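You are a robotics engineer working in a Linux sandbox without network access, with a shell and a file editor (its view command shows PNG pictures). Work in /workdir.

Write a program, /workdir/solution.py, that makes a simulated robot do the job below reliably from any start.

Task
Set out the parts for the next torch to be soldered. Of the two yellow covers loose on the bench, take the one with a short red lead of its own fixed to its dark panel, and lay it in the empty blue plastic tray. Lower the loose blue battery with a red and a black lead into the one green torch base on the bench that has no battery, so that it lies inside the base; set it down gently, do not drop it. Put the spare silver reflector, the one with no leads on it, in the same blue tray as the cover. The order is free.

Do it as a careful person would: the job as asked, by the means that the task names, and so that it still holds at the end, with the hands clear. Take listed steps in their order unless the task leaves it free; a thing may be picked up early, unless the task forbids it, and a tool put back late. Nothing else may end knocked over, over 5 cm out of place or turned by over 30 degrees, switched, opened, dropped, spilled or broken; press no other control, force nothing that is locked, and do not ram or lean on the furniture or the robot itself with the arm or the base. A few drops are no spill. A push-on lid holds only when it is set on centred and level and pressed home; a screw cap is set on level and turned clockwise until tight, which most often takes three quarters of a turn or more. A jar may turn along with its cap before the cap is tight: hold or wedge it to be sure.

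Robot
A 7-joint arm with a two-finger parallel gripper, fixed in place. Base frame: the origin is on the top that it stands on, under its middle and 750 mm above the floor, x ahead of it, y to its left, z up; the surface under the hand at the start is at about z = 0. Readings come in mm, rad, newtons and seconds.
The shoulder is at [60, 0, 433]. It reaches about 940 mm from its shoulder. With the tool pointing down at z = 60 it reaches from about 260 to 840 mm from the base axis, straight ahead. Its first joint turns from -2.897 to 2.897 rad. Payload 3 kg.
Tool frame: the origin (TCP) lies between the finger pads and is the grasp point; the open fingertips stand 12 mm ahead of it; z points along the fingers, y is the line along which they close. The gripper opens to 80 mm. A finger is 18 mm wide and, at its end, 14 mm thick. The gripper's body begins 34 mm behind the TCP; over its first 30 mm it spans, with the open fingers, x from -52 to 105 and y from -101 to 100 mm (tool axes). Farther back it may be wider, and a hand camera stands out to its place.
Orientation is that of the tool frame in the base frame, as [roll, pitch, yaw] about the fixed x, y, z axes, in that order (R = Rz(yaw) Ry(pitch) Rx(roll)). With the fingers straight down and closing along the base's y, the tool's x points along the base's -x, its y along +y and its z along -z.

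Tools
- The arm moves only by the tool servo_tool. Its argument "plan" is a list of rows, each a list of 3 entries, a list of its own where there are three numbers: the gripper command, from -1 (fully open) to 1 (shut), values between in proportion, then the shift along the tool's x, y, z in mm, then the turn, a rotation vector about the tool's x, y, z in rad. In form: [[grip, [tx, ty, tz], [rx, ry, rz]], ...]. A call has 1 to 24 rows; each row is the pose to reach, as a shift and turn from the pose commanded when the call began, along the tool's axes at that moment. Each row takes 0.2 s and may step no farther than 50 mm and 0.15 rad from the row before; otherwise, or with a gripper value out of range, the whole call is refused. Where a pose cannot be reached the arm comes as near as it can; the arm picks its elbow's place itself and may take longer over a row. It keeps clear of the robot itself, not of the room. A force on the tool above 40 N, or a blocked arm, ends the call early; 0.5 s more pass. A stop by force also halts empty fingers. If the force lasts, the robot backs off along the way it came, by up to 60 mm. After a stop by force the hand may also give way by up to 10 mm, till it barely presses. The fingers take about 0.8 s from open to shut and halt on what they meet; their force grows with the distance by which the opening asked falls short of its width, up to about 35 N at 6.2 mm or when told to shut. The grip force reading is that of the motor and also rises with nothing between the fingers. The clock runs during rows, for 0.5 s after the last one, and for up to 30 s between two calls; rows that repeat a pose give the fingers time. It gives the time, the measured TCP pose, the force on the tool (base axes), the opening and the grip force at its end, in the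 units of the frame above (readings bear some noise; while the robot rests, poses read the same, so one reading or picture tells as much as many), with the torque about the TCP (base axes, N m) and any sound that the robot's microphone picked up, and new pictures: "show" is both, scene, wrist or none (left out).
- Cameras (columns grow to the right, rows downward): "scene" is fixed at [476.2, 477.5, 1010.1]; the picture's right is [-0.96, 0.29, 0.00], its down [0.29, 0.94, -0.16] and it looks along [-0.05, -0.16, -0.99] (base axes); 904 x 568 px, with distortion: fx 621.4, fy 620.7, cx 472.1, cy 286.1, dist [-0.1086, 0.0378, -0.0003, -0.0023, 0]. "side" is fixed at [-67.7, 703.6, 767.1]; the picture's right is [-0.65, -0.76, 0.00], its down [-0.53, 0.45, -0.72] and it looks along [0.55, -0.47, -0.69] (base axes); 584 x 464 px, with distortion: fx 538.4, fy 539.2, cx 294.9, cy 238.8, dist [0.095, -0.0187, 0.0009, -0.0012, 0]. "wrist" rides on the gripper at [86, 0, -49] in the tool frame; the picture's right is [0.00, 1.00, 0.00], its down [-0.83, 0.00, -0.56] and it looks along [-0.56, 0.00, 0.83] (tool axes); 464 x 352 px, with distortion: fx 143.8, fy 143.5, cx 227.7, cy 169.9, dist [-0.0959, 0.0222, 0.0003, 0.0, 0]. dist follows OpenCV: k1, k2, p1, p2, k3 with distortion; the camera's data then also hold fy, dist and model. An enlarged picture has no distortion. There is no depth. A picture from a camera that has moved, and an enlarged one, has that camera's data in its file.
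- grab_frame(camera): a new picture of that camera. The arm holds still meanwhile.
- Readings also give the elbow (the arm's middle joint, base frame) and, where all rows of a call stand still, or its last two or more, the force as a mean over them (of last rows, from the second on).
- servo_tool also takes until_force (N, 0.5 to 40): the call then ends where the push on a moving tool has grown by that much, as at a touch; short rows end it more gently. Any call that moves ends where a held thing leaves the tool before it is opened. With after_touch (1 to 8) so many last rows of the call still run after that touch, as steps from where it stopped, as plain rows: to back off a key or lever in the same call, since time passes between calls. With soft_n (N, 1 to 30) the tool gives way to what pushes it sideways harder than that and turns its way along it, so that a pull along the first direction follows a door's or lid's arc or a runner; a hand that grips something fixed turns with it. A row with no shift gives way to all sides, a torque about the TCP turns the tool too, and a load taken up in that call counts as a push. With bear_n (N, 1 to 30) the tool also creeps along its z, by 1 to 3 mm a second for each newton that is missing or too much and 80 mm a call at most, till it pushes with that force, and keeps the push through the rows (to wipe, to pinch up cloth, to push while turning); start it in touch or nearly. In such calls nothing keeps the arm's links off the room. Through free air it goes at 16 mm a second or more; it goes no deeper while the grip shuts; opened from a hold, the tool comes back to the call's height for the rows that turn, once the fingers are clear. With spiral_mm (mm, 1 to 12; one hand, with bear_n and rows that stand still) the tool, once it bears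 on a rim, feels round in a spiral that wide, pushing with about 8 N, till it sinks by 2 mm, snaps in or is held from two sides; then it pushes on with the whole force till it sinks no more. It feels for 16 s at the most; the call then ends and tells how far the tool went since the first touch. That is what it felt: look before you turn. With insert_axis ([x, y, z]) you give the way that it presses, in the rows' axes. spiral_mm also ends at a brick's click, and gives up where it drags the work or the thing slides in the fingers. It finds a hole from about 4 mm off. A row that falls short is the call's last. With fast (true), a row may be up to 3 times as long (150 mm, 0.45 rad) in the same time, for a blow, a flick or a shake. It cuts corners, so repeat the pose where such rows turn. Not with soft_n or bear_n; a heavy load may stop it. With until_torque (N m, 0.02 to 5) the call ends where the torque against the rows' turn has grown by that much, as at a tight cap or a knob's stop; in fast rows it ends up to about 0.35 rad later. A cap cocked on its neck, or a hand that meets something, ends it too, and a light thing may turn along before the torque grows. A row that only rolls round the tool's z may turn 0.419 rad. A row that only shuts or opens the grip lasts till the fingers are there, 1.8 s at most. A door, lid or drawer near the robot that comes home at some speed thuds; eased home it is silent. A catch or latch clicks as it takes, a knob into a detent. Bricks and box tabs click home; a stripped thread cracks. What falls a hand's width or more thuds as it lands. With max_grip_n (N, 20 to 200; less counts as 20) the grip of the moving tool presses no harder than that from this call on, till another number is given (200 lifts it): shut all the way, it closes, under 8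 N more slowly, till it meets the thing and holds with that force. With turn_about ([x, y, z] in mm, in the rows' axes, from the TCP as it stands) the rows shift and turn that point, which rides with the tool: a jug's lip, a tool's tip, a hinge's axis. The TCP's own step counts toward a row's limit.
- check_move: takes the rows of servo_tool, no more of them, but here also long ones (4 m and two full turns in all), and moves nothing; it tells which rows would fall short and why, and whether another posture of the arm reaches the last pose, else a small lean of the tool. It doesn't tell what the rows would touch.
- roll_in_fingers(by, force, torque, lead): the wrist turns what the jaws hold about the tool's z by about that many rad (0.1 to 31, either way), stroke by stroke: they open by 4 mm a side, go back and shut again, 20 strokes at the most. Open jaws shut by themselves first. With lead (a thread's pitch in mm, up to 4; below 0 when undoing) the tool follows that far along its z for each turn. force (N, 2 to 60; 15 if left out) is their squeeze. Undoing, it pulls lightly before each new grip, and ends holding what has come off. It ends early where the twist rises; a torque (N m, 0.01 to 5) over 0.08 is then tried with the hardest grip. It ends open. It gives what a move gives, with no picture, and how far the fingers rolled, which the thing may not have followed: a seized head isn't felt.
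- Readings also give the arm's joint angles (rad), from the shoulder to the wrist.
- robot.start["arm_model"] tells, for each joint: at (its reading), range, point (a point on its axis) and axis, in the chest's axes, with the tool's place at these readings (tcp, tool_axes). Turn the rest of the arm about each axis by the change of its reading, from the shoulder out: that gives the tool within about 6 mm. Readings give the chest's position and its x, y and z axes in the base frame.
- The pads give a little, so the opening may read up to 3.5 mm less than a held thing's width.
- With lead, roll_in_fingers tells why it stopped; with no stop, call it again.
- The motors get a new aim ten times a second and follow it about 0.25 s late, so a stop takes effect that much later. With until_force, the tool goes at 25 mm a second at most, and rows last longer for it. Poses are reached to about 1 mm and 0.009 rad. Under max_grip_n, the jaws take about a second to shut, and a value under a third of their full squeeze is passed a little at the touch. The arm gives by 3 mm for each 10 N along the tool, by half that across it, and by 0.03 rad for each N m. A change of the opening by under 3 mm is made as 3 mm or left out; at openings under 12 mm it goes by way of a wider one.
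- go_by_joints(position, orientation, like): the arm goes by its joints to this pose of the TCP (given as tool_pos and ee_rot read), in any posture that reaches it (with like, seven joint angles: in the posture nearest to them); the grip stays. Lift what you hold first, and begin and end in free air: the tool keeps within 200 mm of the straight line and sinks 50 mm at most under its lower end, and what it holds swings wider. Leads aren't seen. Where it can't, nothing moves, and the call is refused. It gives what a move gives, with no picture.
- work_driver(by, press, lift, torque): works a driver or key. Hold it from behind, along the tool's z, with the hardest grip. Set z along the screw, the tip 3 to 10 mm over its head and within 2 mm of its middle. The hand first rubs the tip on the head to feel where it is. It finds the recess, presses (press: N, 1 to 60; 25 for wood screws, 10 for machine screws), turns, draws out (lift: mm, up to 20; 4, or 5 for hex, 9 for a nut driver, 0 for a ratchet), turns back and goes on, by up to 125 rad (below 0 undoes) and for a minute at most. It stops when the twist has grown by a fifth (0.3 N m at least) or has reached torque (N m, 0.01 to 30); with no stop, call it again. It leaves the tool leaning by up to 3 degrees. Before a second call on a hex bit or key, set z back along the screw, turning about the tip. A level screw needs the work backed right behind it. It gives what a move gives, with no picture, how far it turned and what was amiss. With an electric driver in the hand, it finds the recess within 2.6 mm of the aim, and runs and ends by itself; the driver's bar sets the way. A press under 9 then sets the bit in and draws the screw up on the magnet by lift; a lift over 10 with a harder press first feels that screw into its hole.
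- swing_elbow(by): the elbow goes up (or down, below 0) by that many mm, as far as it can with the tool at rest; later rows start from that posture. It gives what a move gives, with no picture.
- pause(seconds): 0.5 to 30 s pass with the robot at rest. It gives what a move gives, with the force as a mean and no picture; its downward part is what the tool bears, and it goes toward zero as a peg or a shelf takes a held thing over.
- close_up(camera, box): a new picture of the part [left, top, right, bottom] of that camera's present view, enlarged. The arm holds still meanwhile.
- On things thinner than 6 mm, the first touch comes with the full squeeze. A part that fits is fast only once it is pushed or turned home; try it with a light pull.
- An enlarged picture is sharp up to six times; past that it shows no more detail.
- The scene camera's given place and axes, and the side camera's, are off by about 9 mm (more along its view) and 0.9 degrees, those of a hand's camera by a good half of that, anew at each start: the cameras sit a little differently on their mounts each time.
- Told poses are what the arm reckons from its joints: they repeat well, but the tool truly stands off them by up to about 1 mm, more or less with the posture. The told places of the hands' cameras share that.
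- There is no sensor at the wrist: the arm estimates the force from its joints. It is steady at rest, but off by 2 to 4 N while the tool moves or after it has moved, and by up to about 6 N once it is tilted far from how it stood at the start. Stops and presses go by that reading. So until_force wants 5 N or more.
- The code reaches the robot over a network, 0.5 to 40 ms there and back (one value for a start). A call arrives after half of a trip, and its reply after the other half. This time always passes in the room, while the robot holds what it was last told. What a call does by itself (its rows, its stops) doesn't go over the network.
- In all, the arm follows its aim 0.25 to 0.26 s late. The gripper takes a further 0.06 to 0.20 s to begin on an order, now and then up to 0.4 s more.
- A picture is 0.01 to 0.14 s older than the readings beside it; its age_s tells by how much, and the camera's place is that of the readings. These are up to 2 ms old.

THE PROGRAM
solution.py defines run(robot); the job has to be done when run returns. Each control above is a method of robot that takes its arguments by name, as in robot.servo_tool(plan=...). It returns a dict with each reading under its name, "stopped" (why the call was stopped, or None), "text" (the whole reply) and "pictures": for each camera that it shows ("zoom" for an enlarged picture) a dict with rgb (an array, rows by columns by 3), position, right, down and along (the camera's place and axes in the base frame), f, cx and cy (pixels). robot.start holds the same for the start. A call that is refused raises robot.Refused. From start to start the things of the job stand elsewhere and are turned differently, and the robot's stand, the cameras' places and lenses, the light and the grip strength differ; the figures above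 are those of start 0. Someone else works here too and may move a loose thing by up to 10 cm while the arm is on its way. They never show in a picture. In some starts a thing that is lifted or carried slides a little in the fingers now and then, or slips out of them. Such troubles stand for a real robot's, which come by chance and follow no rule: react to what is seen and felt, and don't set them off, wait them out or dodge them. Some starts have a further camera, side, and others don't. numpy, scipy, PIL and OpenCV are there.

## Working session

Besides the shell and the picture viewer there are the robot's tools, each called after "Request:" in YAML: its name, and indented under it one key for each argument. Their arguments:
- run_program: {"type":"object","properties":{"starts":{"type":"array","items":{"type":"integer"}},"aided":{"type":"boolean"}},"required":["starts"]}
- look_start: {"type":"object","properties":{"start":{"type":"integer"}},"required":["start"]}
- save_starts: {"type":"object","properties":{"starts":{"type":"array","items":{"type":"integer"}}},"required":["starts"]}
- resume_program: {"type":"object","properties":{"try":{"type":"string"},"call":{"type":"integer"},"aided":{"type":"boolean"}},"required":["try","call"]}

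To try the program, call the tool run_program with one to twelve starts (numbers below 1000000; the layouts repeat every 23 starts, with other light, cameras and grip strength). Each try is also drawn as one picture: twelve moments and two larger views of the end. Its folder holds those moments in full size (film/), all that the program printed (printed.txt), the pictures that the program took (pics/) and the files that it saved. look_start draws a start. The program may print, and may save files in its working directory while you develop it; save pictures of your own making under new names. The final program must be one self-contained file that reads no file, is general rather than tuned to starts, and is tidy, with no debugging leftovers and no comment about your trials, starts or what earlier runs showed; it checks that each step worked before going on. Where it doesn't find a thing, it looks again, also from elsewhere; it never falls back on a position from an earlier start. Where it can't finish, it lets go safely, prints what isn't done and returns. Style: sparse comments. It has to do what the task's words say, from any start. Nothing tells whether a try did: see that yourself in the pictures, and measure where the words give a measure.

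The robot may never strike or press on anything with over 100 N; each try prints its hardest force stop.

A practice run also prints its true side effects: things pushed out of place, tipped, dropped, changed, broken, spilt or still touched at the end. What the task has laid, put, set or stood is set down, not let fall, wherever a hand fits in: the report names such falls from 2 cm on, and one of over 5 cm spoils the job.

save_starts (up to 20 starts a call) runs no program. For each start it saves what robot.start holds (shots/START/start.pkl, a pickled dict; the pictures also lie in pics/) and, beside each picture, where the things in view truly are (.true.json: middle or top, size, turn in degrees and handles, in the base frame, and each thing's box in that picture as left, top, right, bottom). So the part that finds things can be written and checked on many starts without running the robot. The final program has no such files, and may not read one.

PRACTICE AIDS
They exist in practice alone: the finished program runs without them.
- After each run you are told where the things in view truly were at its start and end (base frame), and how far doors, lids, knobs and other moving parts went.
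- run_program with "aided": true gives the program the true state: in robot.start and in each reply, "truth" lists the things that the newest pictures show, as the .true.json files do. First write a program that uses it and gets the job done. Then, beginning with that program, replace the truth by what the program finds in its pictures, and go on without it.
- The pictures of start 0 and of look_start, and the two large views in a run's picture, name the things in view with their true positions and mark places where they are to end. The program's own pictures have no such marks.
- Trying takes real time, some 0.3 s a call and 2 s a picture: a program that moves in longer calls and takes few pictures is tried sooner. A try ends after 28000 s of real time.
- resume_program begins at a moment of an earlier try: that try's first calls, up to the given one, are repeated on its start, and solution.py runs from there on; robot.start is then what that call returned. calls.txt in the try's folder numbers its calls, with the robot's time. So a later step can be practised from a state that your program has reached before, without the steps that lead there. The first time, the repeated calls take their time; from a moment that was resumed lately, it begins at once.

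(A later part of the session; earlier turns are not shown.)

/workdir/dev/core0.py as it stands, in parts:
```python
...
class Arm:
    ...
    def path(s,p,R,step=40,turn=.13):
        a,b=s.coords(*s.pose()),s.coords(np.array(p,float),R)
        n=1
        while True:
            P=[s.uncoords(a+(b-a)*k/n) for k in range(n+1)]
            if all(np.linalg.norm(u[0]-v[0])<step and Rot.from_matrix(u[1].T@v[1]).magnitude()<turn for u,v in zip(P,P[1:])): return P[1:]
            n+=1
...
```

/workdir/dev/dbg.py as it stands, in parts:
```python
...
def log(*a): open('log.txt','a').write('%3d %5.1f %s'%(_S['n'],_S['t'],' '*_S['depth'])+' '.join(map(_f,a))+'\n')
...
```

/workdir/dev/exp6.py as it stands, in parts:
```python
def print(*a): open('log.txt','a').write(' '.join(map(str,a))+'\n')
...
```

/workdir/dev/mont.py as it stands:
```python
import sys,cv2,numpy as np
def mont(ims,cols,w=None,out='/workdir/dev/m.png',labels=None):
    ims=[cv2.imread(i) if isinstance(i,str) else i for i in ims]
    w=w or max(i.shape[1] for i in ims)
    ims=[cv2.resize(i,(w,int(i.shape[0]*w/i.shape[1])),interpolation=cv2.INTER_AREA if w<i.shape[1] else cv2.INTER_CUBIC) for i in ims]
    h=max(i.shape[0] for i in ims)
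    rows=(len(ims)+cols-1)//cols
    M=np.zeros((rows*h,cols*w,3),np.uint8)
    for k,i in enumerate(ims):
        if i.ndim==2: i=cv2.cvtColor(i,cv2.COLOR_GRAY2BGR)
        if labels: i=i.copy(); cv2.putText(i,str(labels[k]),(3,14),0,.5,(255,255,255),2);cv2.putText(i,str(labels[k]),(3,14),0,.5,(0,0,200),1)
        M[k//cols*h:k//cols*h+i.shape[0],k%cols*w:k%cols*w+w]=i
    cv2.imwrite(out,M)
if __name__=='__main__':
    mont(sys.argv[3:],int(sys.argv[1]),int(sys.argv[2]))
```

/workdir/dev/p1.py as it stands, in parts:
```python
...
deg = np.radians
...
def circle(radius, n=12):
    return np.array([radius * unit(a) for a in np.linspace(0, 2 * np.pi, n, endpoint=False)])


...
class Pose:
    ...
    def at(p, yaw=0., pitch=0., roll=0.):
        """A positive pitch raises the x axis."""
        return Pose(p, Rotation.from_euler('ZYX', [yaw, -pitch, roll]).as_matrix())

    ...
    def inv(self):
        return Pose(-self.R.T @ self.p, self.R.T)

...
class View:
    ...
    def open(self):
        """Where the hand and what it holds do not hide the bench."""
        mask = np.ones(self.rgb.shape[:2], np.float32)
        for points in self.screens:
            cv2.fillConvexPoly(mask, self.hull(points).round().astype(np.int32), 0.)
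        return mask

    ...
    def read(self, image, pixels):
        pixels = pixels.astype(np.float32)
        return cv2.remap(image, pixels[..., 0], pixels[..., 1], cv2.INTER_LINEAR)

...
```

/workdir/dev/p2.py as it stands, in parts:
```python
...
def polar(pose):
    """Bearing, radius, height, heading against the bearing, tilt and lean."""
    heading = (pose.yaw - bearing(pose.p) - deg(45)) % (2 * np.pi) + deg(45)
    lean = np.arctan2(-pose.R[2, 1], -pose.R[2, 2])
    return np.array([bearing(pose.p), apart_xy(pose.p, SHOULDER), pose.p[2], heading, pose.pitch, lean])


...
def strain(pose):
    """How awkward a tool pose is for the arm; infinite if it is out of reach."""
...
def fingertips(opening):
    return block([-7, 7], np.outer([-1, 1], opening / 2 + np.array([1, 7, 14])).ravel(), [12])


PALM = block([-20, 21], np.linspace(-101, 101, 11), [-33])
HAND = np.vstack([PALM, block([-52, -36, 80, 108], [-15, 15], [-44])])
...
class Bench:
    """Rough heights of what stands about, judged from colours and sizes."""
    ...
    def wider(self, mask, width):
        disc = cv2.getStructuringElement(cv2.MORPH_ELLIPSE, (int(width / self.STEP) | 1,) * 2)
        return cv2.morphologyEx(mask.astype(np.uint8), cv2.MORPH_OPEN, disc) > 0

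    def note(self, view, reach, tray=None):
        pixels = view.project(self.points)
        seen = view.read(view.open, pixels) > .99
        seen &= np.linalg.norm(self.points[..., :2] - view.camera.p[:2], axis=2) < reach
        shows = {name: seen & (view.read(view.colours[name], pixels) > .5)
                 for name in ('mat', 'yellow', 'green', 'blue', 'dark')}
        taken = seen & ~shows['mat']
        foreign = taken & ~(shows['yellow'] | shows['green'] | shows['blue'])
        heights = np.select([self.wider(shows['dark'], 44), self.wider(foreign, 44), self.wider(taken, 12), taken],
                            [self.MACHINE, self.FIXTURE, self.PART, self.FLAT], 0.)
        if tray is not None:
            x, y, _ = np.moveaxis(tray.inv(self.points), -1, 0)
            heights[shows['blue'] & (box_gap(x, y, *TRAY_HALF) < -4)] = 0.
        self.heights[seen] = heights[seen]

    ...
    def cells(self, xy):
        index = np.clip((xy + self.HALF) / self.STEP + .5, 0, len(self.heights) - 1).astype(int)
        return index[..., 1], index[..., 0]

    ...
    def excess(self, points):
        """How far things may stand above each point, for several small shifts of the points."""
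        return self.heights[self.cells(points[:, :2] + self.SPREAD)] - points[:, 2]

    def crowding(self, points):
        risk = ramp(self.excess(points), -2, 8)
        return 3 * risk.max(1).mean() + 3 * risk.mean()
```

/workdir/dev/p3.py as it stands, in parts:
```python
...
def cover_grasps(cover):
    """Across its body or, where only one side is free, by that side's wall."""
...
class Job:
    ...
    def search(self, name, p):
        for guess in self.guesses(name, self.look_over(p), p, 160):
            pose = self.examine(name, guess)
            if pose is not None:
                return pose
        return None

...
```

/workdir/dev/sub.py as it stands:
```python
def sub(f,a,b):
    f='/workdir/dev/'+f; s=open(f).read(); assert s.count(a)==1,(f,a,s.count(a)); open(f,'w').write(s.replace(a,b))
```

Request:
run_program:
  starts: [750019,249,200,222,285,257,216,274]

```text
start 750019: the program ran to its end; ended at 187 s after 158 calls; force stops 0; side effects: none; picture: runs/037_start750019/film.png
truly, at the start (base frame, mm): cover with a red lead middle [654.0, 587.0, 10.0], turned -5.0 degrees; finished goods tray middle [171.0, 391.0, 15.0], turned -105.0 degrees; wired battery middle [731.0, 530.0, 9.0], turned 19.0 degrees; empty torch base middle [535.0, 311.0, 11.0], turned -85.0 degrees; spare reflector middle [460.0, 453.0, 14.0], turned -87.0 degrees; reflector middle [323.0, 580.0, 17.0], turned to -0.0 degrees (shut 0.0, open 360.0); reflector middle [287.0, 628.0, 17.0], turned to -0.1 degrees (shut 0.0, open 360.0); conveyor switch middle [6.0, 622.0, 69.0], turned to -24.0 degrees (shut -24.0, open 24.0)
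truly, at the end (base frame, mm): cover with a red lead middle [177.0, 406.0, 12.0], turned -15.0 degrees; finished goods tray middle [171.0, 391.0, 15.0], turned -105.0 degrees; wired battery middle [528.0, 346.0, 14.0], turned -85.0 degrees; empty torch base middle [534.0, 313.0, 11.0], turned -85.0 degrees; spare reflector middle [122.0, 367.0, 17.0], turned -116.0 degrees; reflector middle [323.0, 580.0, 17.0], turned to -0.0 degrees (shut 0.0, open 360.0); conveyor switch middle [6.0, 622.0, 69.0], turned to -24.0 degrees (shut -24.0, open 24.0); reflector middle [287.0, 628.0, 17.0], turned to -0.1 degrees (shut 0.0, open 360.0); grey soldering station plug middle [-120.0, 533.0, 14.0], turned 0.0 degrees; reflector middle [255.0, 731.0, 15.0], turned to 0.0 degrees (shut 0.0, open 360.0); reflector lead middle [277.0, 741.0, 17.0], turned to 0.0 degrees (shut 0.0, open 360.0); reflector middle [349.0, 707.0, 15.0], turned to -0.0 degrees (shut 0.0, open 360.0); green torch base middle [413.0, 640.0, 11.0], turned -160.0 degrees; reflector lead middle [380.0, 690.0, 19.0], turned to 0.0 degrees (shut 0.0, open 360.0); green torch base middle [457.0, 591.0, 11.0], turned -156.0 degrees; grey station feed button middle [-206.0, 423.0, 54.0], slid to -0.0 (shut 0.0, open 3.0)
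truly, parts that move: reflector turns from 0 (shut) to 360 (open) degrees: -0 at the start, -0 to -0 on the way, -0 at the end; reflector turns from 0 (shut) to 360 (open) degrees: -0.1 at the start, -0.1 to -0.1 on the way, -0.1 at the end; conveyor switch turns from -24 (shut) to 24 (open) degrees: -24 at the start, -24 to -24 on the way, -24 at the end; reflector turns from 0 (shut) to 360 (open) degrees: 0 at the start, 0 to 0 on the way, 0 at the end; reflector lead turns from 0 (shut) to 360 (open) degrees: 0 at the start, 0 to 0 on the way, 0 at the end; reflector turns from 0 (shut) to 360 (open) degrees: -0 at the start, -0 to -0 on the way, -0 at the end; reflector lead turns from 0 (shut) to 360 (open) degrees: 0 at the start, 0 to 0 on the way, 0 at the end; reflector lead turns from 0 (shut) to 360 (open) degrees: -0 at the start, -0 to -0 on the way, -0 at the end
[158] All three parts are in place.

start 249: the program ran to its end; ended at 167 s after 144 calls; force stops 0; side effects: none; picture: runs/037_start249/film.png
truly, at the start (base frame, mm): cover with a red lead middle [654.0, 587.0, 10.0], turned -5.0 degrees; finished goods tray middle [223.0, 478.0, 15.0], turned -172.0 degrees; wired battery middle [731.0, 530.0, 9.0], turned 19.0 degrees; empty torch base middle [552.0, 377.0, 11.0], turned -1.0 degrees; spare reflector middle [503.0, 449.0, 14.0], turned -171.0 degrees; conveyor switch middle [6.0, 622.0, 69.0], turned to -24.0 degrees (shut -24.0, open 24.0); grey soldering station plug middle [-120.0, 533.0, 14.0], turned 0.0 degrees; grey soldering station cord middle [-170.0, 543.0, 8.0]; reflector middle [287.0, 628.0, 17.0], turned to -0.1 degrees (shut 0.0, open 360.0); grey station feed button middle [-206.0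, 423.0, 54.0], slid to -0.0 (shut 0.0, open 3.0); grey soldering station middle [-240.0, 512.0, 81.0], turned 90.0 degrees; reflector middle [323.0, 580.0, 17.0], turned to -0.0 degrees (shut 0.0, open 360.0); reflector middle [255.0, 731.0, 15.0], turned to 0.0 degrees (shut 0.0, open 360.0); grey station switch middle [-274.0, 437.0, 119.0], turned to -24.0 degrees (shut -24.0, open 24.0); reflector lead middle [348.0, 576.0, 20.0], turned to 0.0 degrees (shut 0.0, open 360.0); reflector lead middle [277.0, 741.0, 17.0], turned to 0.0 degrees (shut 0.0, open 360.0)
truly, at the end (base frame, mm): cover with a red lead middle [205.0, 476.0, 12.0], turned -82.0 degrees; finished goods tray middle [221.0, 479.0, 15.0], turned -172.0 degrees; wired battery middle [518.0, 373.0, 14.0], turned -1.0 degrees; empty torch base middle [550.0, 376.0, 11.0], turned -1.0 degrees; spare reflector middle [248.0, 505.0, 17.0], turned -88.0 degrees; reflector middle [287.0, 628.0, 17.0], turned to -0.1 degrees (shut 0.0, open 360.0); red lead middle [202.0, 482.0, 13.0], turned to -0.5 degrees (shut 0.0, open 360.0); red lead middle [201.0, 468.0, 15.0], turned to -0.9 degrees (shut 0.0, open 360.0); reflector middle [323.0, 580.0, 17.0], turned to -0.0 degrees (shut 0.0, open 360.0); red lead middle [200.0, 456.0, 16.0], turned to -1.6 degrees (shut 0.0, open 360.0); reflector lead middle [348.0, 576.0, 20.0], turned to 0.0 degrees (shut 0.0, open 360.0); reflector lead middle [356.0, 610.0, 23.0], turned to 0.0 degrees (shut 0.0, open 360.0); reflector lead middle [392.0, 568.0, 26.0], turned to -0.0 degrees (shut 0.0, open 360.0); reflector middle [255.0, 731.0, 15.0], turned to 0.0 degrees (shut 0.0, open 360.0); reflector lead middle [277.0, 741.0, 17.0], turned to 0.0 degrees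 (shut 0.0, open 360.0); conveyor switch middle [6.0, 622.0, 69.0], turned to -24.0 degrees (shut -24.0, open 24.0)
truly, parts that move: conveyor switch turns from -24 (shut) to 24 (open) degrees: -24 at the start, -24 to -24 on the way, -24 at the end; reflector turns from 0 (shut) to 360 (open) degrees: -0.1 at the start, -0.1 to -0.1 on the way, -0.1 at the end; grey station feed button slides from 0 (shut) to 3 (open) mm: -0 at the start, -0 to -0 on the way, -0 at the end; reflector turns from 0 (shut) to 360 (open) degrees: -0 at the start, -0 to -0 on the way, -0 at the end; reflector turns from 0 (shut) to 360 (open) degrees: 0 at the start, 0 to 0 on the way, 0 at the end; grey station switch turns from -24 (shut) to 24 (open) degrees: -24 at the start, -24 to -24 on the way, -24 at the end; reflector lead turns from 0 (shut) to 360 (open) degrees: 0 at the start, 0 to 0 on the way, 0 at the end; reflector lead turns from 0 (shut) to 360 (open) degrees: 0 at the start, 0 to 0 on the way, 0 at the end
[144] All three parts are in place.

start 200: the program ran to its end; ended at 174 s after 145 calls; force stops 0; side effects: none; picture: runs/037_start200/film.png
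truly, at the start (base frame, mm): cover with a red lead middle [654.0, 487.0, 10.0], turned -5.0 degrees; finished goods tray middle [224.0, 309.0, 15.0], turned 160.0 degrees; wired battery middle [731.0, 430.0, 9.0], turned 19.0 degrees; empty torch base middle [478.0, 195.0, 11.0], turned -153.0 degrees; spare reflector middle [481.0, 349.0, 14.0], turned -32.0 degrees; conveyor switch middle [6.0, 522.0, 69.0], turned to -24.0 degrees (shut -24.0, open 24.0); reflector middle [287.0, 528.0, 17.0], turned to -0.1 degrees (shut 0.0, open 360.0); reflector middle [323.0, 480.0, 17.0], turned to -0.0 degrees (shut 0.0, open 360.0); reflector middle [255.0, 631.0, 15.0], turned to 0.0 degrees (shut 0.0, open 360.0); reflector middle [349.0, 607.0, 15.0], turned to -0.0 degrees (shut 0.0, open 360.0); green torch base middle [413.0, 540.0, 11.0], turned -160.0 degrees; torch button middle [452.0, 466.0, 17.0], slid to -0.0 (shut 0.0, open 2.0); green torch base middle [457.0, 491.0, 11.0], turned -156.0 degrees; grey soldering station plug middle [-120.0, 433.0, 14.0], turned 0.0 degrees
truly, at the end (base frame, mm): cover with a red lead middle [240.0, 303.0, 12.0], turned -110.0 degrees; finished goods tray middle [224.0, 309.0, 15.0], turned 160.0 degrees; wired battery middle [506.0, 214.0, 14.0], turned -153.0 degrees; empty torch base middle [476.0, 194.0, 11.0], turned -153.0 degrees; spare reflector middle [192.0, 323.0, 17.0], turned 52.0 degrees; red lead middle [233.0, 299.0, 15.0], turned to -0.9 degrees (shut 0.0, open 360.0); red lead middle [241.0, 310.0, 13.0], turned to -0.4 degrees (shut 0.0, open 360.0); red lead middle [226.0, 288.0, 16.0], turned to -1.3 degrees (shut 0.0, open 360.0); conveyor switch middle [6.0, 522.0, 69.0], turned to -24.0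 degrees (shut -24.0, open 24.0); reflector middle [323.0, 480.0, 17.0], turned to -0.0 degrees (shut 0.0, open 360.0); reflector middle [287.0, 528.0, 17.0], turned to -0.1 degrees (shut 0.0, open 360.0); grey soldering station plug middle [-120.0, 433.0, 14.0], turned 0.0 degrees; reflector middle [255.0, 631.0, 15.0], turned to 0.0 degrees (shut 0.0, open 360.0); reflector lead middle [417.0, 478.0, 22.0], turned to -0.0 degrees (shut 0.0, open 360.0); reflector middle [349.0, 607.0, 15.0], turned to -0.0 degrees (shut 0.0, open 360.0); reflector lead middle [380.0, 590.0, 19.0], turned to 0.0 degrees (shut 0.0, open 360.0)
truly, parts that move: conveyor switch turns from -24 (shut) to 24 (open) degrees: -24 at the start, -24 to -24 on the way, -24 at the end; reflector turns from 0 (shut) to 360 (open) degrees: -0.1 at the start, -0.1 to -0.1 on the way, -0.1 at the end; reflector turns from 0 (shut) to 360 (open) degrees: -0 at the start, -0 to -0 on the way, -0 at the end; reflector turns from 0 (shut) to 360 (open) degrees: 0 at the start, 0 to 0 on the way, 0 at the end; reflector turns from 0 (shut) to 360 (open) degrees: -0 at the start, -0 to -0 on the way, -0 at the end; torch button slides from 0 (shut) to 2 (open) mm: -0 at the start, -0 to -0 on the way, -0 at the end; reflector lead turns from 0 (shut) to 360 (open) degrees: 0 at the start, 0 to 0 on the way, 0 at the end; reflector lead turns from 0 (shut) to 360 (open) degrees: 0 at the start, 0 to 0 on the way, 0 at the end
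[145] All three parts are in place.

start 222: the program ran to its end; ended at 164 s after 143 calls; force stops 0; side effects: none; picture: runs/037_start222/film.png
truly, at the start (base frame, mm): cover with a red lead middle [654.0, 587.0, 10.0], turned -5.0 degrees; finished goods tray middle [264.0, 394.0, 15.0], turned 26.0 degrees; wired battery middle [731.0, 530.0, 9.0], turned 19.0 degrees; empty torch base middle [550.0, 328.0, 11.0], turned 121.0 degrees; spare reflector middle [506.0, 457.0, 14.0], turned -1.0 degrees; black lead middle [632.0, 372.0, 19.0], turned to -0.0 degrees (shut 0.0, open 360.0); black lead middle [671.0, 357.0, 27.0], turned to -0.0 degrees (shut 0.0, open 360.0); black lead middle [601.0, 400.0, 9.0], turned to -0.0 degrees (shut 0.0, open 360.0); black lead middle [711.0, 345.0, 26.0], turned to -0.0 degrees (shut 0.0, open 360.0); torch base with white tape middle [722.0, 335.0, 11.0], turned -17.0 degrees
truly, at the end (base frame, mm): cover with a red lead middle [247.0, 387.0, 12.0], turned -65.0 degrees; finished goods tray middle [261.0, 394.0, 15.0], turned 27.0 degrees; wired battery middle [573.0, 302.0, 14.0], turned 122.0 degrees; empty torch base middle [553.0, 328.0, 11.0], turned 122.0 degrees; spare reflector middle [306.0, 372.0, 17.0], turned -49.0 degrees; red lead middle [243.0, 392.0, 13.0], turned to -0.5 degrees (shut 0.0, open 360.0); red lead middle [246.0, 379.0, 15.0], turned to -1.0 degrees (shut 0.0, open 360.0); red lead middle [249.0, 366.0, 16.0], turned to -1.8 degrees (shut 0.0, open 360.0); reflector lead middle [392.0, 568.0, 26.0], turned to -0.0 degrees (shut 0.0, open 360.0); reflector lead middle [348.0, 576.0, 20.0], turned to 0.0 degrees (shut 0.0, open 360.0); reflector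 middle [323.0, 580.0, 17.0], turned to -0.0 degrees (shut 0.0, open 360.0); reflector lead middle [417.0, 578.0, 22.0], turned to -0.0 degrees (shut 0.0, open 360.0); torch button middle [452.0, 566.0, 17.0], slid to -0.0 (shut 0.0, open 2.0); torch button middle [407.0, 615.0, 17.0], slid to -0.0 (shut 0.0, open 2.0); reflector middle [287.0, 628.0, 17.0], turned to -0.1 degrees (shut 0.0, open 360.0); green torch base middle [457.0, 591.0, 11.0], turned -156.0 degrees
truly, parts that move: black lead turns from 0 (shut) to 360 (open) degrees: -0 at the start, -0 to -0 on the way, -0 at the end; black lead turns from 0 (shut) to 360 (open) degrees: -0 at the start, -0 to -0 on the way, -0 at the end; black lead turns from 0 (shut) to 360 (open) degrees: -0 at the start, -0 to -0 on the way, -0 at the end; black lead turns from 0 (shut) to 360 (open) degrees: -0 at the start, -0 to -0 on the way, -0 at the end; reflector lead turns from 0 (shut) to 360 (open) degrees: 0 at the start, 0 to 0 on the way, 0 at the end; reflector turns from 0 (shut) to 360 (open) degrees: -0 at the start, -0 to -0 on the way, -0 at the end; reflector lead turns from 0 (shut) to 360 (open) degrees: 0 at the start, 0 to 0 on the way, 0 at the end; reflector lead turns from 0 (shut) to 360 (open) degrees: -0 at the start, -0 to -0 on the way, -0 at the end
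[143] All three parts are in place.

start 285: the program ran to its end; ended at 215 s after 179 calls; force stops 0; side effects: none; picture: runs/037_start285/film.png
truly, at the start (base frame, mm): cover with a red lead middle [487.0, -704.0, 10.0], turned -96.0 degrees; finished goods tray middle [232.0, -231.0, 15.0], turned 8.0 degrees; wired battery middle [430.0, -781.0, 9.0], turned -71.0 degrees; empty torch base middle [369.0, -490.0, 11.0], turned 98.0 degrees; spare reflector middle [198.0, -578.0, 14.0], turned -32.0 degrees; conveyor switch middle [522.0, -56.0, 69.0], turned to -24.0 degrees (shut -24.0, open 24.0); grey soldering station plug middle [434.0, 70.0, 14.0], turned -90.0 degrees; reflector middle [528.0, -337.0, 17.0], turned to -0.1 degrees (shut 0.0, open 360.0); grey station feeder switch middle [410.0, 206.0, 150.0], turned to 24.0 degrees (shut -24.0, open 24.0); reflector middle [631.0, -305.0, 15.0], turned to 0.0 degrees (shut 0.0, open 360.0); reflector middle [480.0, -373.0, 17.0], turned to -0.0 degrees (shut 0.0, open 360.0); grey station solder reel middle [491.0, 210.0, 127.0], turned -90.0 degrees; reflector lead middle [641.0, -327.0, 17.0], turned to 0.0 degrees (shut 0.0, open 360.0); reflector lead middle [476.0, -399.0, 20.0], turned to 0.0 degrees (shut 0.0, open 360.0); grey soldering station cord middle [443.0, 120.0, 8.0]; grey soldering station middle [412.0, 190.0, 81.0], turned 0.0 degrees
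truly, at the end (base frame, mm): cover with a red lead middle [249.0, -227.0, 12.0], turned 98.0 degrees; finished goods tray middle [232.0, -231.0, 15.0], turned 8.0 degrees; wired battery middle [378.0, -525.0, 14.0], turned 99.0 degrees; empty torch base middle [369.0, -491.0, 11.0], turned 99.0 degrees; spare reflector middle [202.0, -276.0, 17.0], turned -23.0 degrees; red lead middle [252.0, -233.0, 13.0], turned to -0.5 degrees (shut 0.0, open 360.0); red lead middle [253.0, -219.0, 15.0], turned to -1.0 degrees (shut 0.0, open 360.0); reflector middle [480.0, -373.0, 17.0], turned to -0.0 degrees (shut 0.0, open 360.0); reflector lead middle [476.0, -399.0, 20.0], turned to 0.0 degrees (shut 0.0, open 360.0); reflector lead middle [468.0, -442.0, 26.0], turned to -0.0 degrees (shut 0.0, open 360.0); reflector middle [528.0, -337.0, 17.0], turned to -0.1 degrees (shut 0.0, open 360.0); green torch base middle [491.0, -507.0, 11.0], turned 114.0 degrees; green torch base middle [540.0, -463.0, 11.0], turned 110.0 degrees; led strip middle [470.0, -583.0, 1.0], turned -155.0 degrees; led strip middle [336.0, -666.0, 1.0], turned -140.0 degrees; conveyor switch middle [522.0, -56.0, 69.0], turned to -24.0 degrees (shut -24.0, open 24.0)
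truly, parts that move: conveyor switch turns from -24 (shut) to 24 (open) degrees: -24 at the start, -24 to -24 on the way, -24 at the end; reflector turns from 0 (shut) to 360 (open) degrees: -0.1 at the start, -0.1 to -0.1 on the way, -0.1 at the end; grey station feeder switch turns from -24 (shut) to 24 (open) degrees: 24 at the start, 24 to 24 on the way, 24 at the end; reflector turns from 0 (shut) to 360 (open) degrees: 0 at the start, 0 to 0 on the way, 0 at the end; reflector turns from 0 (shut) to 360 (open) degrees: -0 at the start, -0 to -0 on the way, -0 at the end; reflector lead turns from 0 (shut) to 360 (open) degrees: 0 at the start, 0 to 0 on the way, 0 at the end; reflector lead turns from 0 (shut) to 360 (open) degrees: 0 at the start, 0 to 0 on the way, 0 at the end; reflector lead turns from 0 (shut) to 360 (open) degrees: -0 at the start, -0 to -0 on the way, -0 at the end
[21] the fingers met something at the cover
[179] All three parts are in place.

start 257: the program ran to its end; ended at 174 s after 151 calls; force stops 0; side effects: none; picture: runs/037_start257/film.png
truly, at the start (base frame, mm): cover with a red lead middle [654.0, 587.0, 10.0], turned -5.0 degrees; finished goods tray middle [200.0, 358.0, 15.0], turned 91.0 degrees; wired battery middle [731.0, 530.0, 9.0], turned 19.0 degrees; empty torch base middle [460.0, 443.0, 11.0], turned -178.0 degrees; spare reflector middle [440.0, 308.0, 14.0], turned -76.0 degrees
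truly, at the end (base frame, mm): cover with a red lead middle [202.0, 377.0, 12.0], turned -178.0 degrees; finished goods tray middle [201.0, 360.0, 15.0], turned 91.0 degrees; wired battery middle [491.0, 447.0, 14.0], turned -178.0 degrees; empty torch base middle [457.0, 443.0, 11.0], turned -178.0 degrees; spare reflector middle [242.0, 324.0, 17.0], turned -59.0 degrees; reflector middle [323.0, 580.0, 17.0], turned to -0.0 degrees (shut 0.0, open 360.0); reflector lead middle [348.0, 576.0, 20.0], turned to 0.0 degrees (shut 0.0, open 360.0); reflector lead middle [392.0, 568.0, 26.0], turned to -0.0 degrees (shut 0.0, open 360.0); reflector middle [287.0, 628.0, 17.0], turned to -0.1 degrees (shut 0.0, open 360.0); battery clip middle [493.0, 436.0, 14.0], slid to 0.8 (shut 0.0, open 2.0); conveyor switch middle [6.0, 622.0, 69.0], turned to -24.0 degrees (shut -24.0, open 24.0); green torch base middle [457.0, 591.0, 11.0], turned -156.0 degrees; green torch base middle [413.0, 640.0, 11.0], turned -160.0 degrees; reflector lead middle [380.0, 690.0, 19.0], turned to 0.0 degrees (shut 0.0, open 360.0); reflector middle [349.0, 707.0, 15.0], turned to -0.0 degrees (shut 0.0, open 360.0); reflector middle [255.0, 731.0, 15.0], turned to 0.0 degrees (shut 0.0, open 360.0)
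truly, parts that move: reflector turns from 0 (shut) to 360 (open) degrees: -0 at the start, -0 to -0 on the way, -0 at the end; reflector lead turns from 0 (shut) to 360 (open) degrees: 0 at the start, 0 to 0 on the way, 0 at the end; reflector lead turns from 0 (shut) to 360 (open) degrees: -0 at the start, -0 to -0 on the way, -0 at the end; reflector turns from 0 (shut) to 360 (open) degrees: -0.1 at the start, -0.1 to -0.1 on the way, -0.1 at the end; battery clip slides from 0 (shut) to 2 (open) mm: -0 at the start, -0 to 1.6 on the way, 0.8 at the end; conveyor switch turns from -24 (shut) to 24 (open) degrees: -24 at the start, -24 to -24 on the way, -24 at the end; reflector lead turns from 0 (shut) to 360 (open) degrees: 0 at the start, 0 to 0 on the way, 0 at the end; reflector turns from 0 (shut) to 360 (open) degrees: -0 at the start, -0 to -0 on the way, -0 at the end
[151] All three parts are in place.

start 216: the program ran to its end; ended at 193 s after 167 calls; force stops 0; side effects: none; picture: runs/037_start216/film.png
truly, at the start (base frame, mm): cover with a red lead middle [487.0, -704.0, 10.0], turned -96.0 degrees; finished goods tray middle [232.0, -231.0, 15.0], turned 8.0 degrees; wired battery middle [430.0, -781.0, 9.0], turned -71.0 degrees; empty torch base middle [369.0, -490.0, 11.0], turned 98.0 degrees; spare reflector middle [198.0, -578.0, 14.0], turned -32.0 degrees; battery clip middle [367.0, -526.0, 14.0], slid to -0.0 (shut 0.0, open 2.0); black lead middle [300.0, -651.0, 9.0], turned to -0.0 degrees (shut 0.0, open 360.0); black lead middle [272.0, -682.0, 19.0], turned to -0.0 degrees (shut 0.0, open 360.0); reflector lead middle [468.0, -442.0, 26.0], turned to -0.0 degrees (shut 0.0, open 360.0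)
truly, at the end (base frame, mm): cover with a red lead middle [251.0, -227.0, 12.0], turned 98.0 degrees; finished goods tray middle [233.0, -231.0, 15.0], turned 9.0 degrees; wired battery middle [378.0, -525.0, 14.0], turned 98.0 degrees; empty torch base middle [370.0, -491.0, 11.0], turned 98.0 degrees; spare reflector middle [203.0, -277.0, 17.0], turned -39.0 degrees; red lead middle [254.0, -234.0, 12.0], turned to -0.5 degrees (shut 0.0, open 360.0); red lead middle [256.0, -220.0, 15.0], turned to -1.1 degrees (shut 0.0, open 360.0); reflector middle [480.0, -373.0, 17.0], turned to -0.0 degrees (shut 0.0, open 360.0); reflector lead middle [476.0, -399.0, 20.0], turned to 0.0 degrees (shut 0.0, open 360.0); reflector lead middle [468.0, -442.0, 26.0], turned to -0.0 degrees (shut 0.0, open 360.0); battery clip middle [367.0, -527.0, 14.0], slid to 0.8 (shut 0.0, open 2.0); reflector lug middle [492.0, -401.0, 25.0], slid to -0.0 (shut 0.0, open 2.0); reflector lead middle [511.0, -382.0, 23.0], turned to 0.0 degrees (shut 0.0, open 360.0); reflector lead middle [510.0, -406.0, 23.0], turned to 0.0 degrees (shut 0.0, open 360.0); reflector lead middle [478.0, -467.0, 22.0], turned to -0.0 degrees (shut 0.0, open 360.0); reflector lead middle [525.0, -363.0, 19.0], turned to 0.0 degrees (shut 0.0, open 360.0)
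truly, parts that move: battery clip slides from 0 (shut) to 2 (open) mm: -0 at the start, -0 to 1.2 on the way, 0.8 at the end; black lead turns from 0 (shut) to 360 (open) degrees: -0 at the start, -0 to -0 on the way, -0 at the end; black lead turns from 0 (shut) to 360 (open) degrees: -0 at the start, -0 to -0 on the way, -0 at the end; reflector lead turns from 0 (shut) to 360 (open) degrees: -0 at the start, -0 to -0 on the way, -0 at the end; reflector turns from 0 (shut) to 360 (open) degrees: -0 at the start, -0 to -0 on the way, -0 at the end; reflector lead turns from 0 (shut) to 360 (open) degrees: 0 at the start, 0 to 0 on the way, 0 at the end; reflector lug slides from 0 (shut) to 2 (open) mm: -0 at the start, -0 to -0 on the way, -0 at the end; reflector lead turns from 0 (shut) to 360 (open) degrees: -0 at the start, -0 to -0 on the way, -0 at the end
[22] the fingers met something at the cover
[167] All three parts are in place.

start 274: the program ran to its end; ended at 179 s after 146 calls; force stops 0; side effects: none; picture: runs/037_start274/film.png
truly, at the start (base frame, mm): cover with a red lead middle [807.0, -118.0, 10.0], turned -50.0 degrees; finished goods tray middle [364.0, 64.0, 15.0], turned 89.0 degrees; wired battery middle [821.0, -212.0, 9.0], turned -26.0 degrees; empty torch base middle [543.0, -216.0, 11.0], turned 65.0 degrees; spare reflector middle [535.0, -92.0, 14.0], turned -132.0 degrees; torch base with white tape middle [677.0, -344.0, 11.0], turned -62.0 degrees; led strip middle [673.0, -197.0, 1.0], turned -95.0 degrees; reflector middle [719.0, -449.0, 9.0], turned to 0.0 degrees (shut 0.0, open 360.0)
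truly, at the end (base frame, mm): cover with a red lead middle [365.0, 48.0, 12.0], turned -2.0 degrees; finished goods tray middle [364.0, 64.0, 15.0], turned 89.0 degrees; wired battery middle [534.0, -249.0, 14.0], turned 66.0 degrees; empty torch base middle [544.0, -217.0, 11.0], turned 66.0 degrees; spare reflector middle [365.0, 101.0, 17.0], turned -104.0 degrees; red lead middle [384.0, 39.0, 16.0], turned to -1.3 degrees (shut 0.0, open 360.0); red lead middle [371.0, 42.0, 15.0], turned to -0.9 degrees (shut 0.0, open 360.0); red lead middle [358.0, 46.0, 13.0], turned to -0.4 degrees (shut 0.0, open 360.0); reflector middle [568.0, 111.0, 17.0], turned to -0.0 degrees (shut 0.0, open 360.0); reflector middle [576.0, 170.0, 17.0], turned to -0.1 degrees (shut 0.0, open 360.0); reflector lead middle [583.0, 91.0, 20.0], turned to 0.0 degrees (shut 0.0, open 360.0); conveyor switch middle [373.0, 365.0, 69.0], turned to -24.0 degrees (shut -24.0, open 24.0); reflector middle [626.0, 267.0, 15.0], turned to 0.0 degrees (shut 0.0, open 360.0); reflector middle [675.0, 183.0, 15.0], turned to -0.0 degrees (shut 0.0, open 360.0); reflector lead middle [686.0, 148.0, 19.0], turned to 0.0 degrees (shut 0.0, open 360.0); green torch base middle [674.0, 90.0, 11.0], turned 155.0 degrees
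truly, parts that move: reflector turns from 0 (shut) to 360 (open) degrees: 0 at the start, 0 to 0 on the way, 0 at the end; reflector turns from 0 (shut) to 360 (open) degrees: -0 at the start, -0 to -0 on the way, -0 at the end; reflector lead turns from 0 (shut) to 360 (open) degrees: 0 at the start, 0 to 0 on the way, 0 at the end; reflector turns from 0 (shut) to 360 (open) degrees: -0.1 at the start, -0.1 to -0.1 on the way, -0.1 at the end; reflector lead turns from 0 (shut) to 360 (open) degrees: 0 at the start, 0 to 0 on the way, 0 at the end; reflector turns from 0 (shut) to 360 (open) degrees: -0 at the start, -0 to -0 on the way, -0 at the end; reflector turns from 0 (shut) to 360 (open) degrees: 0 at the start, 0 to 0 on the way, 0 at the end; conveyor switch turns from -24 (shut) to 24 (open) degrees: -24 at the start, -24 to -24 on the way, -24 at the end
[146] All three parts are in place.
```

```bash
cd /workdir; for s in 285 216; do grep -v "  fit" runs/037_start$s/log.txt | awk '$1>=13 && $1<=44' | grep -v "look_over\|examine tray" | cut -c1-210 | head -16; echo; done; grep -h "lower <4[0-9][0-9].. -6[0-9][0-9]" runs/0[123]*/log.txt | head -8
```

```text
 14  16.4  examine cover <486.0 -703.7 0.0 y-100.0 p0.0 r0.0> -> <486.3 -702.5 0.0 y-95.7 p-0.0 r-0.0> | None
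 14  16.4    options ((5.03 [321.5, 25.0, -0.0] 794.11) (5.21 [321.5, 15.0, 4.0] 794.11))
 15  16.4  choose (420) -> (<-35.0 0.0 20.8 y0.0 p25.0 r180.0> 54 (35 41) 1.22)
 18  20.3  confirm cover -> True | <486.0 -703.0 0.0 y-95.8 p-0.0 r-0.0>
 20  23.7   stop stopped in row 9: the force on the tool changed by as much as was asked; the commanded pos [490.5, -669.2, 28.9] [-0.2, -1.4, 1.0] 53.90
 21  24.8   stop stopped in row 3: the force on the tool changed by as much as was asked; the commanded pos [490.7, -669.1, 29.1] [-1.9, -0.3, 2.1] 53.90
 21  24.8  lower <489.5 -668.2 20.8 y-95.8 p25.0 r180.0> 4 6 -> 8.35 [-1.9, -0.3, 2.1] 53.90 [-1.1, 1.4, 0.2, 1.0, -0.9, 0.6, -1.9]
 21  24.8 !! the fingers met something at the cover
 29  35.2  examine cover <486.0 -703.0 0.0 y-100.0 p0.0 r0.0> -> <486.5 -702.9 0.0 y-95.8 p-0.0 r-0.0> | <486.0 -703.0 0.0 y-95.8 p-0.0 r-0.0>
 29  35.2    options ((5.86 [320.1, -0.0, 8.0] 771.27) (5.92 [140.1, 0.0, -8.0] 771.27))
 30  35.2  choose (420) -> (<-65.0 0.0 18.7 y0.0 p0.0 r-172.0> 54 (35 41) 1.07)
 33  39.5  confirm cover -> True | <486.2 -702.8 0.0 y-95.8 p-0.0 r-0.0>
 35  43.0  lower <492.8 -638.2 18.7 y-95.8 p-0.0 r-172.0> 4 6 -> 0.25 [0.4, -0.5, 1.0] 53.90 [-1.3, 1.4, 0.5, 0.9, -0.5, 0.8, -2.3]
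 38  45.7  check_hold -> None slide [2.2, 0.0, 0.7] [-1.4, -2.1, 0.2] w 38.30 z 58.60
 38  45.7    options ((0.46 [154.1, 2.1, 9.4] 355.38) (0.65 [159.3, 2.1, 9.4] 341.99))
 39  45.7  choose ((0.46 <258.7 -294.6 9.9 y98.1 p2.1 r-170.6> <248.6 -227.5 3.0 y98.3 p0.0 r0.0>) (6.35 <238.5 -160.4 9.9 y-81.9 p2.1 r-170.6> <248.6 -227.5 3.0 y-81.7 p0.0 r0.0>) (0.65 <225.1 -299.5 9.9 y98.1

 15  15.5  examine cover <487.7 -703.1 0.0 y-100.0 p0.0 r0.0> -> <488.9 -702.1 0.0 y-95.7 p-0.0 r-0.0> | None
 15  15.5    options ((5.34 [321.4, 25.0, -0.0] 795.15) (5.56 [320.7, 8.0, 8.0] 783.49))
 16  15.5  choose (420) -> (<-35.0 0.0 20.8 y0.0 p25.0 r180.0> 54 (35 41) 1.22)
 19  19.3  confirm cover -> True | <488.3 -702.3 0.0 y-95.7 p-0.0 r-0.0>
 21  22.5   stop stopped in row 9: the force on the tool changed by as much as was asked; the commanded pos [491.3, -667.6, 30.0] [0.4, -0.6, 0.0] 54.10
 22  23.5   stop stopped in row 3: the force on the tool changed by as much as was asked; the commanded pos [492.8, -667.7, 30.3] [0.5, -0.9, 0.7] 54.10
 22  23.5  lower <491.8 -667.4 20.8 y-95.7 p25.0 r180.0> 4 6 -> 9.55 [0.5, -0.9, 0.7] 54.10 [-1.2, 1.4, 0.4, 1.0, -1.1, 0.6, -1.8]
 22  23.5 !! the fingers met something at the cover
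 30  33.8  examine cover <488.3 -702.3 0.0 y-100.0 p0.0 r0.0> -> <488.7 -701.9 0.0 y-95.7 p-0.0 r-0.0> | <488.3 -702.3 0.0 y-95.7 p-0.0 r-0.0>
 30  33.8    options ((5.59 [140.0, 0.0, -8.0] 771.65) (5.59 [320.0, -0.0, 8.0] 771.65))
 31  33.8   check would fall short: row 3, 4, 5, 6 (row 3: the arm is stretched; short by 12.0 mm and 0.279 rad; another posture of the arm reaches the last pose)
 32  33.8  choose (420) -> (<-65.0 0.0 18.7 y0.0 p0.0 r-172.0> 54 (35 41) 1.07)
 35  37.8  confirm cover -> True | <488.2 -701.9 0.0 y-95.7 p-0.0 r-0.0>
 37  41.3  lower <494.7 -637.2 18.7 y-95.7 p-0.0 r-172.0> 4 6 -> -0.06 [0.1, -2.2, 0.9] 54.10 [-1.3, 1.5, 0.6, 0.9, -0.7, 0.8, -2.3]
 40  44.2  check_hold -> None slide [1.1, -0.2, 0.8] [-1.5, -1.8, 0.5] w 38.20 z 58.30
 40  44.2    options ((0.35 [154.1, 1.9, 9.5] 356.75) (0.55 [159.2, 1.9, 9.5] 343.15))

 20  23.4  lower <491.8 -653.5 21.1 y-95.2 p6.1 r-172.8> 4 6 -> -0.15 [-0.4, 0.4, 1.9] 54.10 [-1.2, 1.4, 0.4, 0.9, -0.5, 0.7, -2.3]
 20  21.6  lower <492.1 -652.9 20.5 y-95.4 p6.8 r-173.4> 4 6 -> -0.44 [0.0, -0.3, 0.7] 54.10 [-1.3, 1.5, 0.6, 0.9, -0.8, 0.8, -2.2]
 15  20.3  lower <490.7 -657.5 23.6 y-95.9 p12.2 r-171.9> 4 6 -> -0.06 [-0.3, -1.9, 0.5] 54.00 [-1.3, 1.4, 0.5, 1.0, -0.9, 0.6, -2.1]
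 15  20.2  lower <491.3 -653.4 19.7 y-95.4 p8.0 r-172.0> 4 6 -> 0.10 [-1.0, -1.8, 0.5] 54.00 [-1.3, 1.5, 0.6, 1.0, -0.8, 0.7, -2.2]
 15  20.2  lower <491.4 -653.9 19.7 y-95.4 p8.0 r-176.0> 4 6 -> -0.30 [-0.7, -1.9, 0.2] 54.00 [-1.3, 1.5, 0.6, 0.9, -0.8, 0.8, -2.2]
 22  23.5  lower <491.8 -667.4 20.8 y-95.7 p25.0 r180.0> 4 6 -> 9.55 [0.5, -0.9, 0.7] 54.10 [-1.2, 1.4, 0.4, 1.0, -1.1, 0.6, -1.8]
 37  41.3  lower <494.7 -637.2 18.7 y-95.7 p-0.0 r-172.0> 4 6 -> -0.06 [0.1, -2.2, 0.9] 54.10 [-1.3, 1.5, 0.6, 0.9, -0.7, 0.8, -2.3]
 21  24.8  lower <489.5 -668.2 20.8 y-95.8 p25.0 r180.0> 4 6 -> 8.35 [-1.9, -0.3, 2.1] 53.90 [-1.1, 1.4, 0.2, 1.0, -0.9, 0.6, -1.9]
```

```bash
cd /workdir/dev; cat > w4.py <<'E'
import sys,glob,re; sys.path.insert(0,'/workdir/dev')
from off import *
def bench_of(d):
    f=sorted(glob.glob(d+'/map*.png'))[0]; b=Bench()
    h=(cv2.imread(f,0)[::-1]/24.)**2; L=np.array([0,3,36,58,105.]); b.heights=L[np.abs(h[...,None]-L).argmin(-1)]
    l=[l for l in open(d+'/log.txt') if 'examine cover' in l and '-> <' in l][0]
    x,y,_,yaw=map(float,re.search(r'-> <(\S+) (\S+) (\S+) y(\S+)',l).groups())
    return b,Pose.at([x,y,0],deg(yaw))
if __name__=='__main__':
  ims=[]
  for d in('/workdir/runs/037_start285','/workdir/runs/037_start222'):
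    b,pose=bench_of(d); R=[]
    for g in cover_grasps(pose):
        t=pose@g.tool; s=strain(t)
        if np.isfinite(s): R.append((g.cost+s+b.crowding(t(fingertips(54)))+b.crowding(t(HAND)),g.cost,s,b.crowding(t(fingertips(54))),b.crowding(t(HAND)),g.tool.p[0],*np.degrees(polar(t)[4:]),t))
    R.sort(key=lambda r:r[0])
    for r in R[:6]: print(np.array(r[:-1]),b.excess(r[-1](HAND))[0].round().astype(int)[[0,1,2,8,9,10,11,12,13,19,20,21,22,23,24,25]])
    im=cv2.cvtColor(np.clip(b.heights**.5*24,0,255).astype(np.uint8),8); i,j=b.cells(pose.p[:2]); k=5
    im=cv2.resize(im[i-45:i+45,j-45:j+45],None,fx=k,fy=k,interpolation=0)
    for p in np.vstack([R[0][-1](HAND),R[0][-1](fingertips(54))]):
        a,c=b.cells(p[:2]); cv2.circle(im,(int((c-j+45)*k+2),int((a-i+45)*k+2)),2,(0,0,255),-1)
    ims.append(im[::-1])
  mont(ims,2,450)
E
python w4.py
```

```text
[  5.03   1.22   0.     3.65   0.16 -35.    25.    -0.  ] [ -6  -6  -6 -42 -42 -42  -2  -2  -2 -60 -60 -60  -3 -39 -45 -45]
[  5.21   1.08   0.     3.95   0.18 -35.    15.     4.  ] [-18 -17 -15 -43 -42 -41  -7  -5  -4 -54 -53 -51 -48 -49 -55 -53]
[  5.29   1.29   0.     4.     0.   -35.    15.     8.  ] [-25 -22 -19 -39 -36 -34 -13 -11  -8 -50 -47 -44 -51 -47 -56 -52]
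[  5.3    1.2    0.     4.05   0.05 -50.     8.     8.  ] [-27 -24 -22 -41 -38 -35 -11  -8  -5 -47 -44 -41 -58 -54 -60 -20]
[  5.44   1.43   0.     3.98   0.02 -35.    25.     4.  ] [-13 -11 -10 -38 -37 -36  -8  -7  -5 -56 -54 -53  -4 -38 -46 -44]
[  5.49   1.05   0.35   3.98   0.11 -35.     8.     8.  ] [-28 -25 -23 -42 -39 -36 -12  -9  -6 -48 -45 -42 -59 -19 -61 -57]
[  6.81   1.64   0.31   3.89   0.97 -35.    25.     8.  ] [-19 -16 -14 -34 -32 -29 -14 -11  -9 -52 -49 -47 -40 -36 -47 -43]
[  6.81   1.2    1.62   3.58   0.41 -50.     8.     8.  ] [-27 -24 -22 -41 -38 -35 -11  -8  -5 -47 -44 -41 -58 -54 -60 -20]
[  7.1    1.44   0.51   3.59   1.56 -50.    15.     8.  ] [ -2 -21   4 -38 -35 -33 -12 -10  -7 -49 -46 -43 -50 -10 -54 -50]
[  7.45   1.43   1.15   3.82   1.05 -35.    25.     4.  ] [-13 -11 -10 -38 -37 -36  -8  -7  -5 -56 -54 -53 -40 -38 -46 -44]
[  7.53   1.29   1.52   3.88   0.84 -35.    15.     8.  ] [-25 -22   3 -39 -36 -34 -13 -11  -8 -50 -47 -44 -51 -47 -56 -52]
[  7.65   1.35   0.61   3.96   1.72 -65.     8.     8.  ] [ -4  -1   1 -40 -37 -34 -32  -7  -4 -46 -43 -40 -21 -16 -59 -55]
```

View /workdir/dev/m.png

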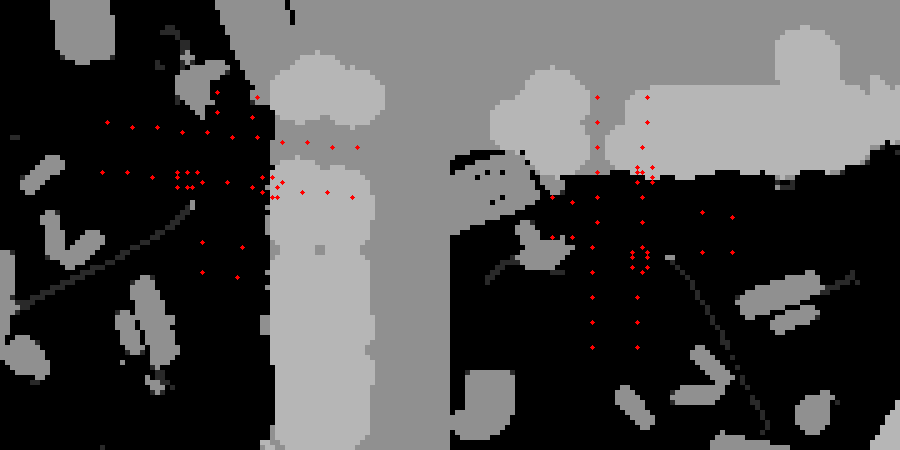

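```bash
cd /workdir/dev; python - <<'E'
from sub import sub
sub('p2.py','''        heights = np.select([self.wider(shows['dark'], 44), self.wider(foreign, 44), self.wider(taken, 12), taken],
''','''        fixture = taken & (distance_transform_edt(~self.wider(foreign, 44)) * self.STEP < 22)
        heights = np.select([self.wider(shows['dark'], 44), fixture, self.wider(taken, 12), taken],
''')
E
cat > w5.py <<'E'
from w4 import *
from collections import Counter
cn=Counter()
for d in sorted(glob.glob('/workdir/runs/03[17]_*')+glob.glob('/workdir/runs/02[45]_*')):
    try: b,pose=bench_of(d)
    except Exception as e: continue
    out=[]
    for grow in (0,1):
        if grow: b.heights[(b.heights>0)&(b.heights<58)&(distance_transform_edt(b.heights!=58)*4<22)]=58
        R=[(g.cost+s+b.crowding(t(fingertips(g.opening)))+b.crowding(t(HAND)),g,t) for g in cover_grasps(pose) for t in [pose@g.tool] for s in [strain(t)] if np.isfinite(s)]
        c,g,t=min(R,key=lambda r:r[0]); H=pose.inv(t(PALM))
        out.append((round(g.tool.p[0]),*np.degrees(polar(t)[4:]).round().astype(int).tolist(),g.opening,int(H[H[:,1]>80,2].min())))
    cn[str(out)]+=1
for k,v in cn.items(): print(v,k)
E
python w5.py
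```

```text
4 [(-50, 8, 8, 54, 63), (-65, 8, 8, 54, 62)]
4 [(10, 0, 8, 54, 70), (10, 0, 8, 54, 70)]
2 [(-50, 0, -8, 54, 66), (-50, 0, -8, 54, 66)]
3 [(-35, 0, -8, 54, 67), (-35, 0, -8, 54, 67)]
1 [(-35, 15, 8, 54, 60), (-65, 8, 8, 54, 62)]
3 [(-35, 25, 8, 54, 54), (-65, 8, 8, 54, 62)]
1 [(-35, 25, 0, 54, 42), (-65, 0, -8, 54, 65)]
1 [(-35, 25, 8, 54, 54), (-50, 8, 8, 54, 63)]
1 [(10, 0, -4, 54, 63), (10, 0, -4, 54, 63)]
1 [(-35, 25, 0, 54, 42), (-65, 0, 8, 54, 65)]
```

```bash
cd /workdir; python - <<'E'
import glob,re,numpy as np,os
for d in sorted(glob.glob('runs/03[17]_*')+glob.glob('runs/01[6-9]_*')+glob.glob('runs/02[45]_*')):
    if not os.path.exists(d+'/log.txt'): continue
    L=open(d+'/log.txt').read().split('\n'); p=None; seen={}; sl=[]
    for l in L:
        m=re.search(r'look_over \[(\S+), (\S+),',l)
        if m: p=np.array([float(m[1]),float(m[2])])
        m=re.search(r'examine (\w+) <[^>]*> -> <(\S+) (\S+)',l)
        if m and m[1] not in seen: seen[m[1]]=np.array([float(m[2]),float(m[3])])-p
        m=re.search(r'check_hold -> None slide \[(.*?)\] \[(.*?)\]',l)
        if m: sl.append(np.r_[eval(m[1]),eval(m[2])])
    D=np.array(list(seen.values())); dev=np.linalg.norm(D-np.median(D,0),axis=1)
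    sl=np.array(sl); ch=np.abs(sl[1::2]-sl[0::2]) if len(sl)%2==0 else np.zeros((1,6))
    if dev.max()>22 or ch[:,:3].max()>2.5 or np.abs(sl[:,:3]).max()>3.5: print(d[5:],dict(zip(seen,dev.round().tolist())),ch.max(0).round(1),np.abs(sl).max(0))
E
```

```text
024_start62 {'tray': 1.0, 'cover': 3.0, 'reflector': 0.0, 'base': 0.0, 'battery': 6.0} [4.1 1.7 2.2 6.8 1.2 2.9] [4.3 2.2 1.6 3.7 2.4 6.1]
025_start61 {'tray': 4.0, 'cover': 3.0, 'reflector': 0.0, 'base': 3.0, 'battery': 3.0} [0. 0. 0. 0. 0. 0.] [ 0.9  4.5  2.4 10.5  2.7  1.1]
031_start5001 {'tray': 1.0, 'cover': 2.0, 'reflector': 0.0, 'base': 1.0, 'battery': 0.0} [2.4 1.6 3.  4.  1.9 0.7] [1.7 1.9 1.6 5.1 2.5 1.3]
031_start999331 {'tray': 2.0, 'cover': 6.0, 'reflector': 1.0, 'base': 2.0, 'battery': 5.0} [1.  0.5 1.3 0.7 1.3 0.7] [1.1 0.6 5.3 1.9 2.2 1.1]
```

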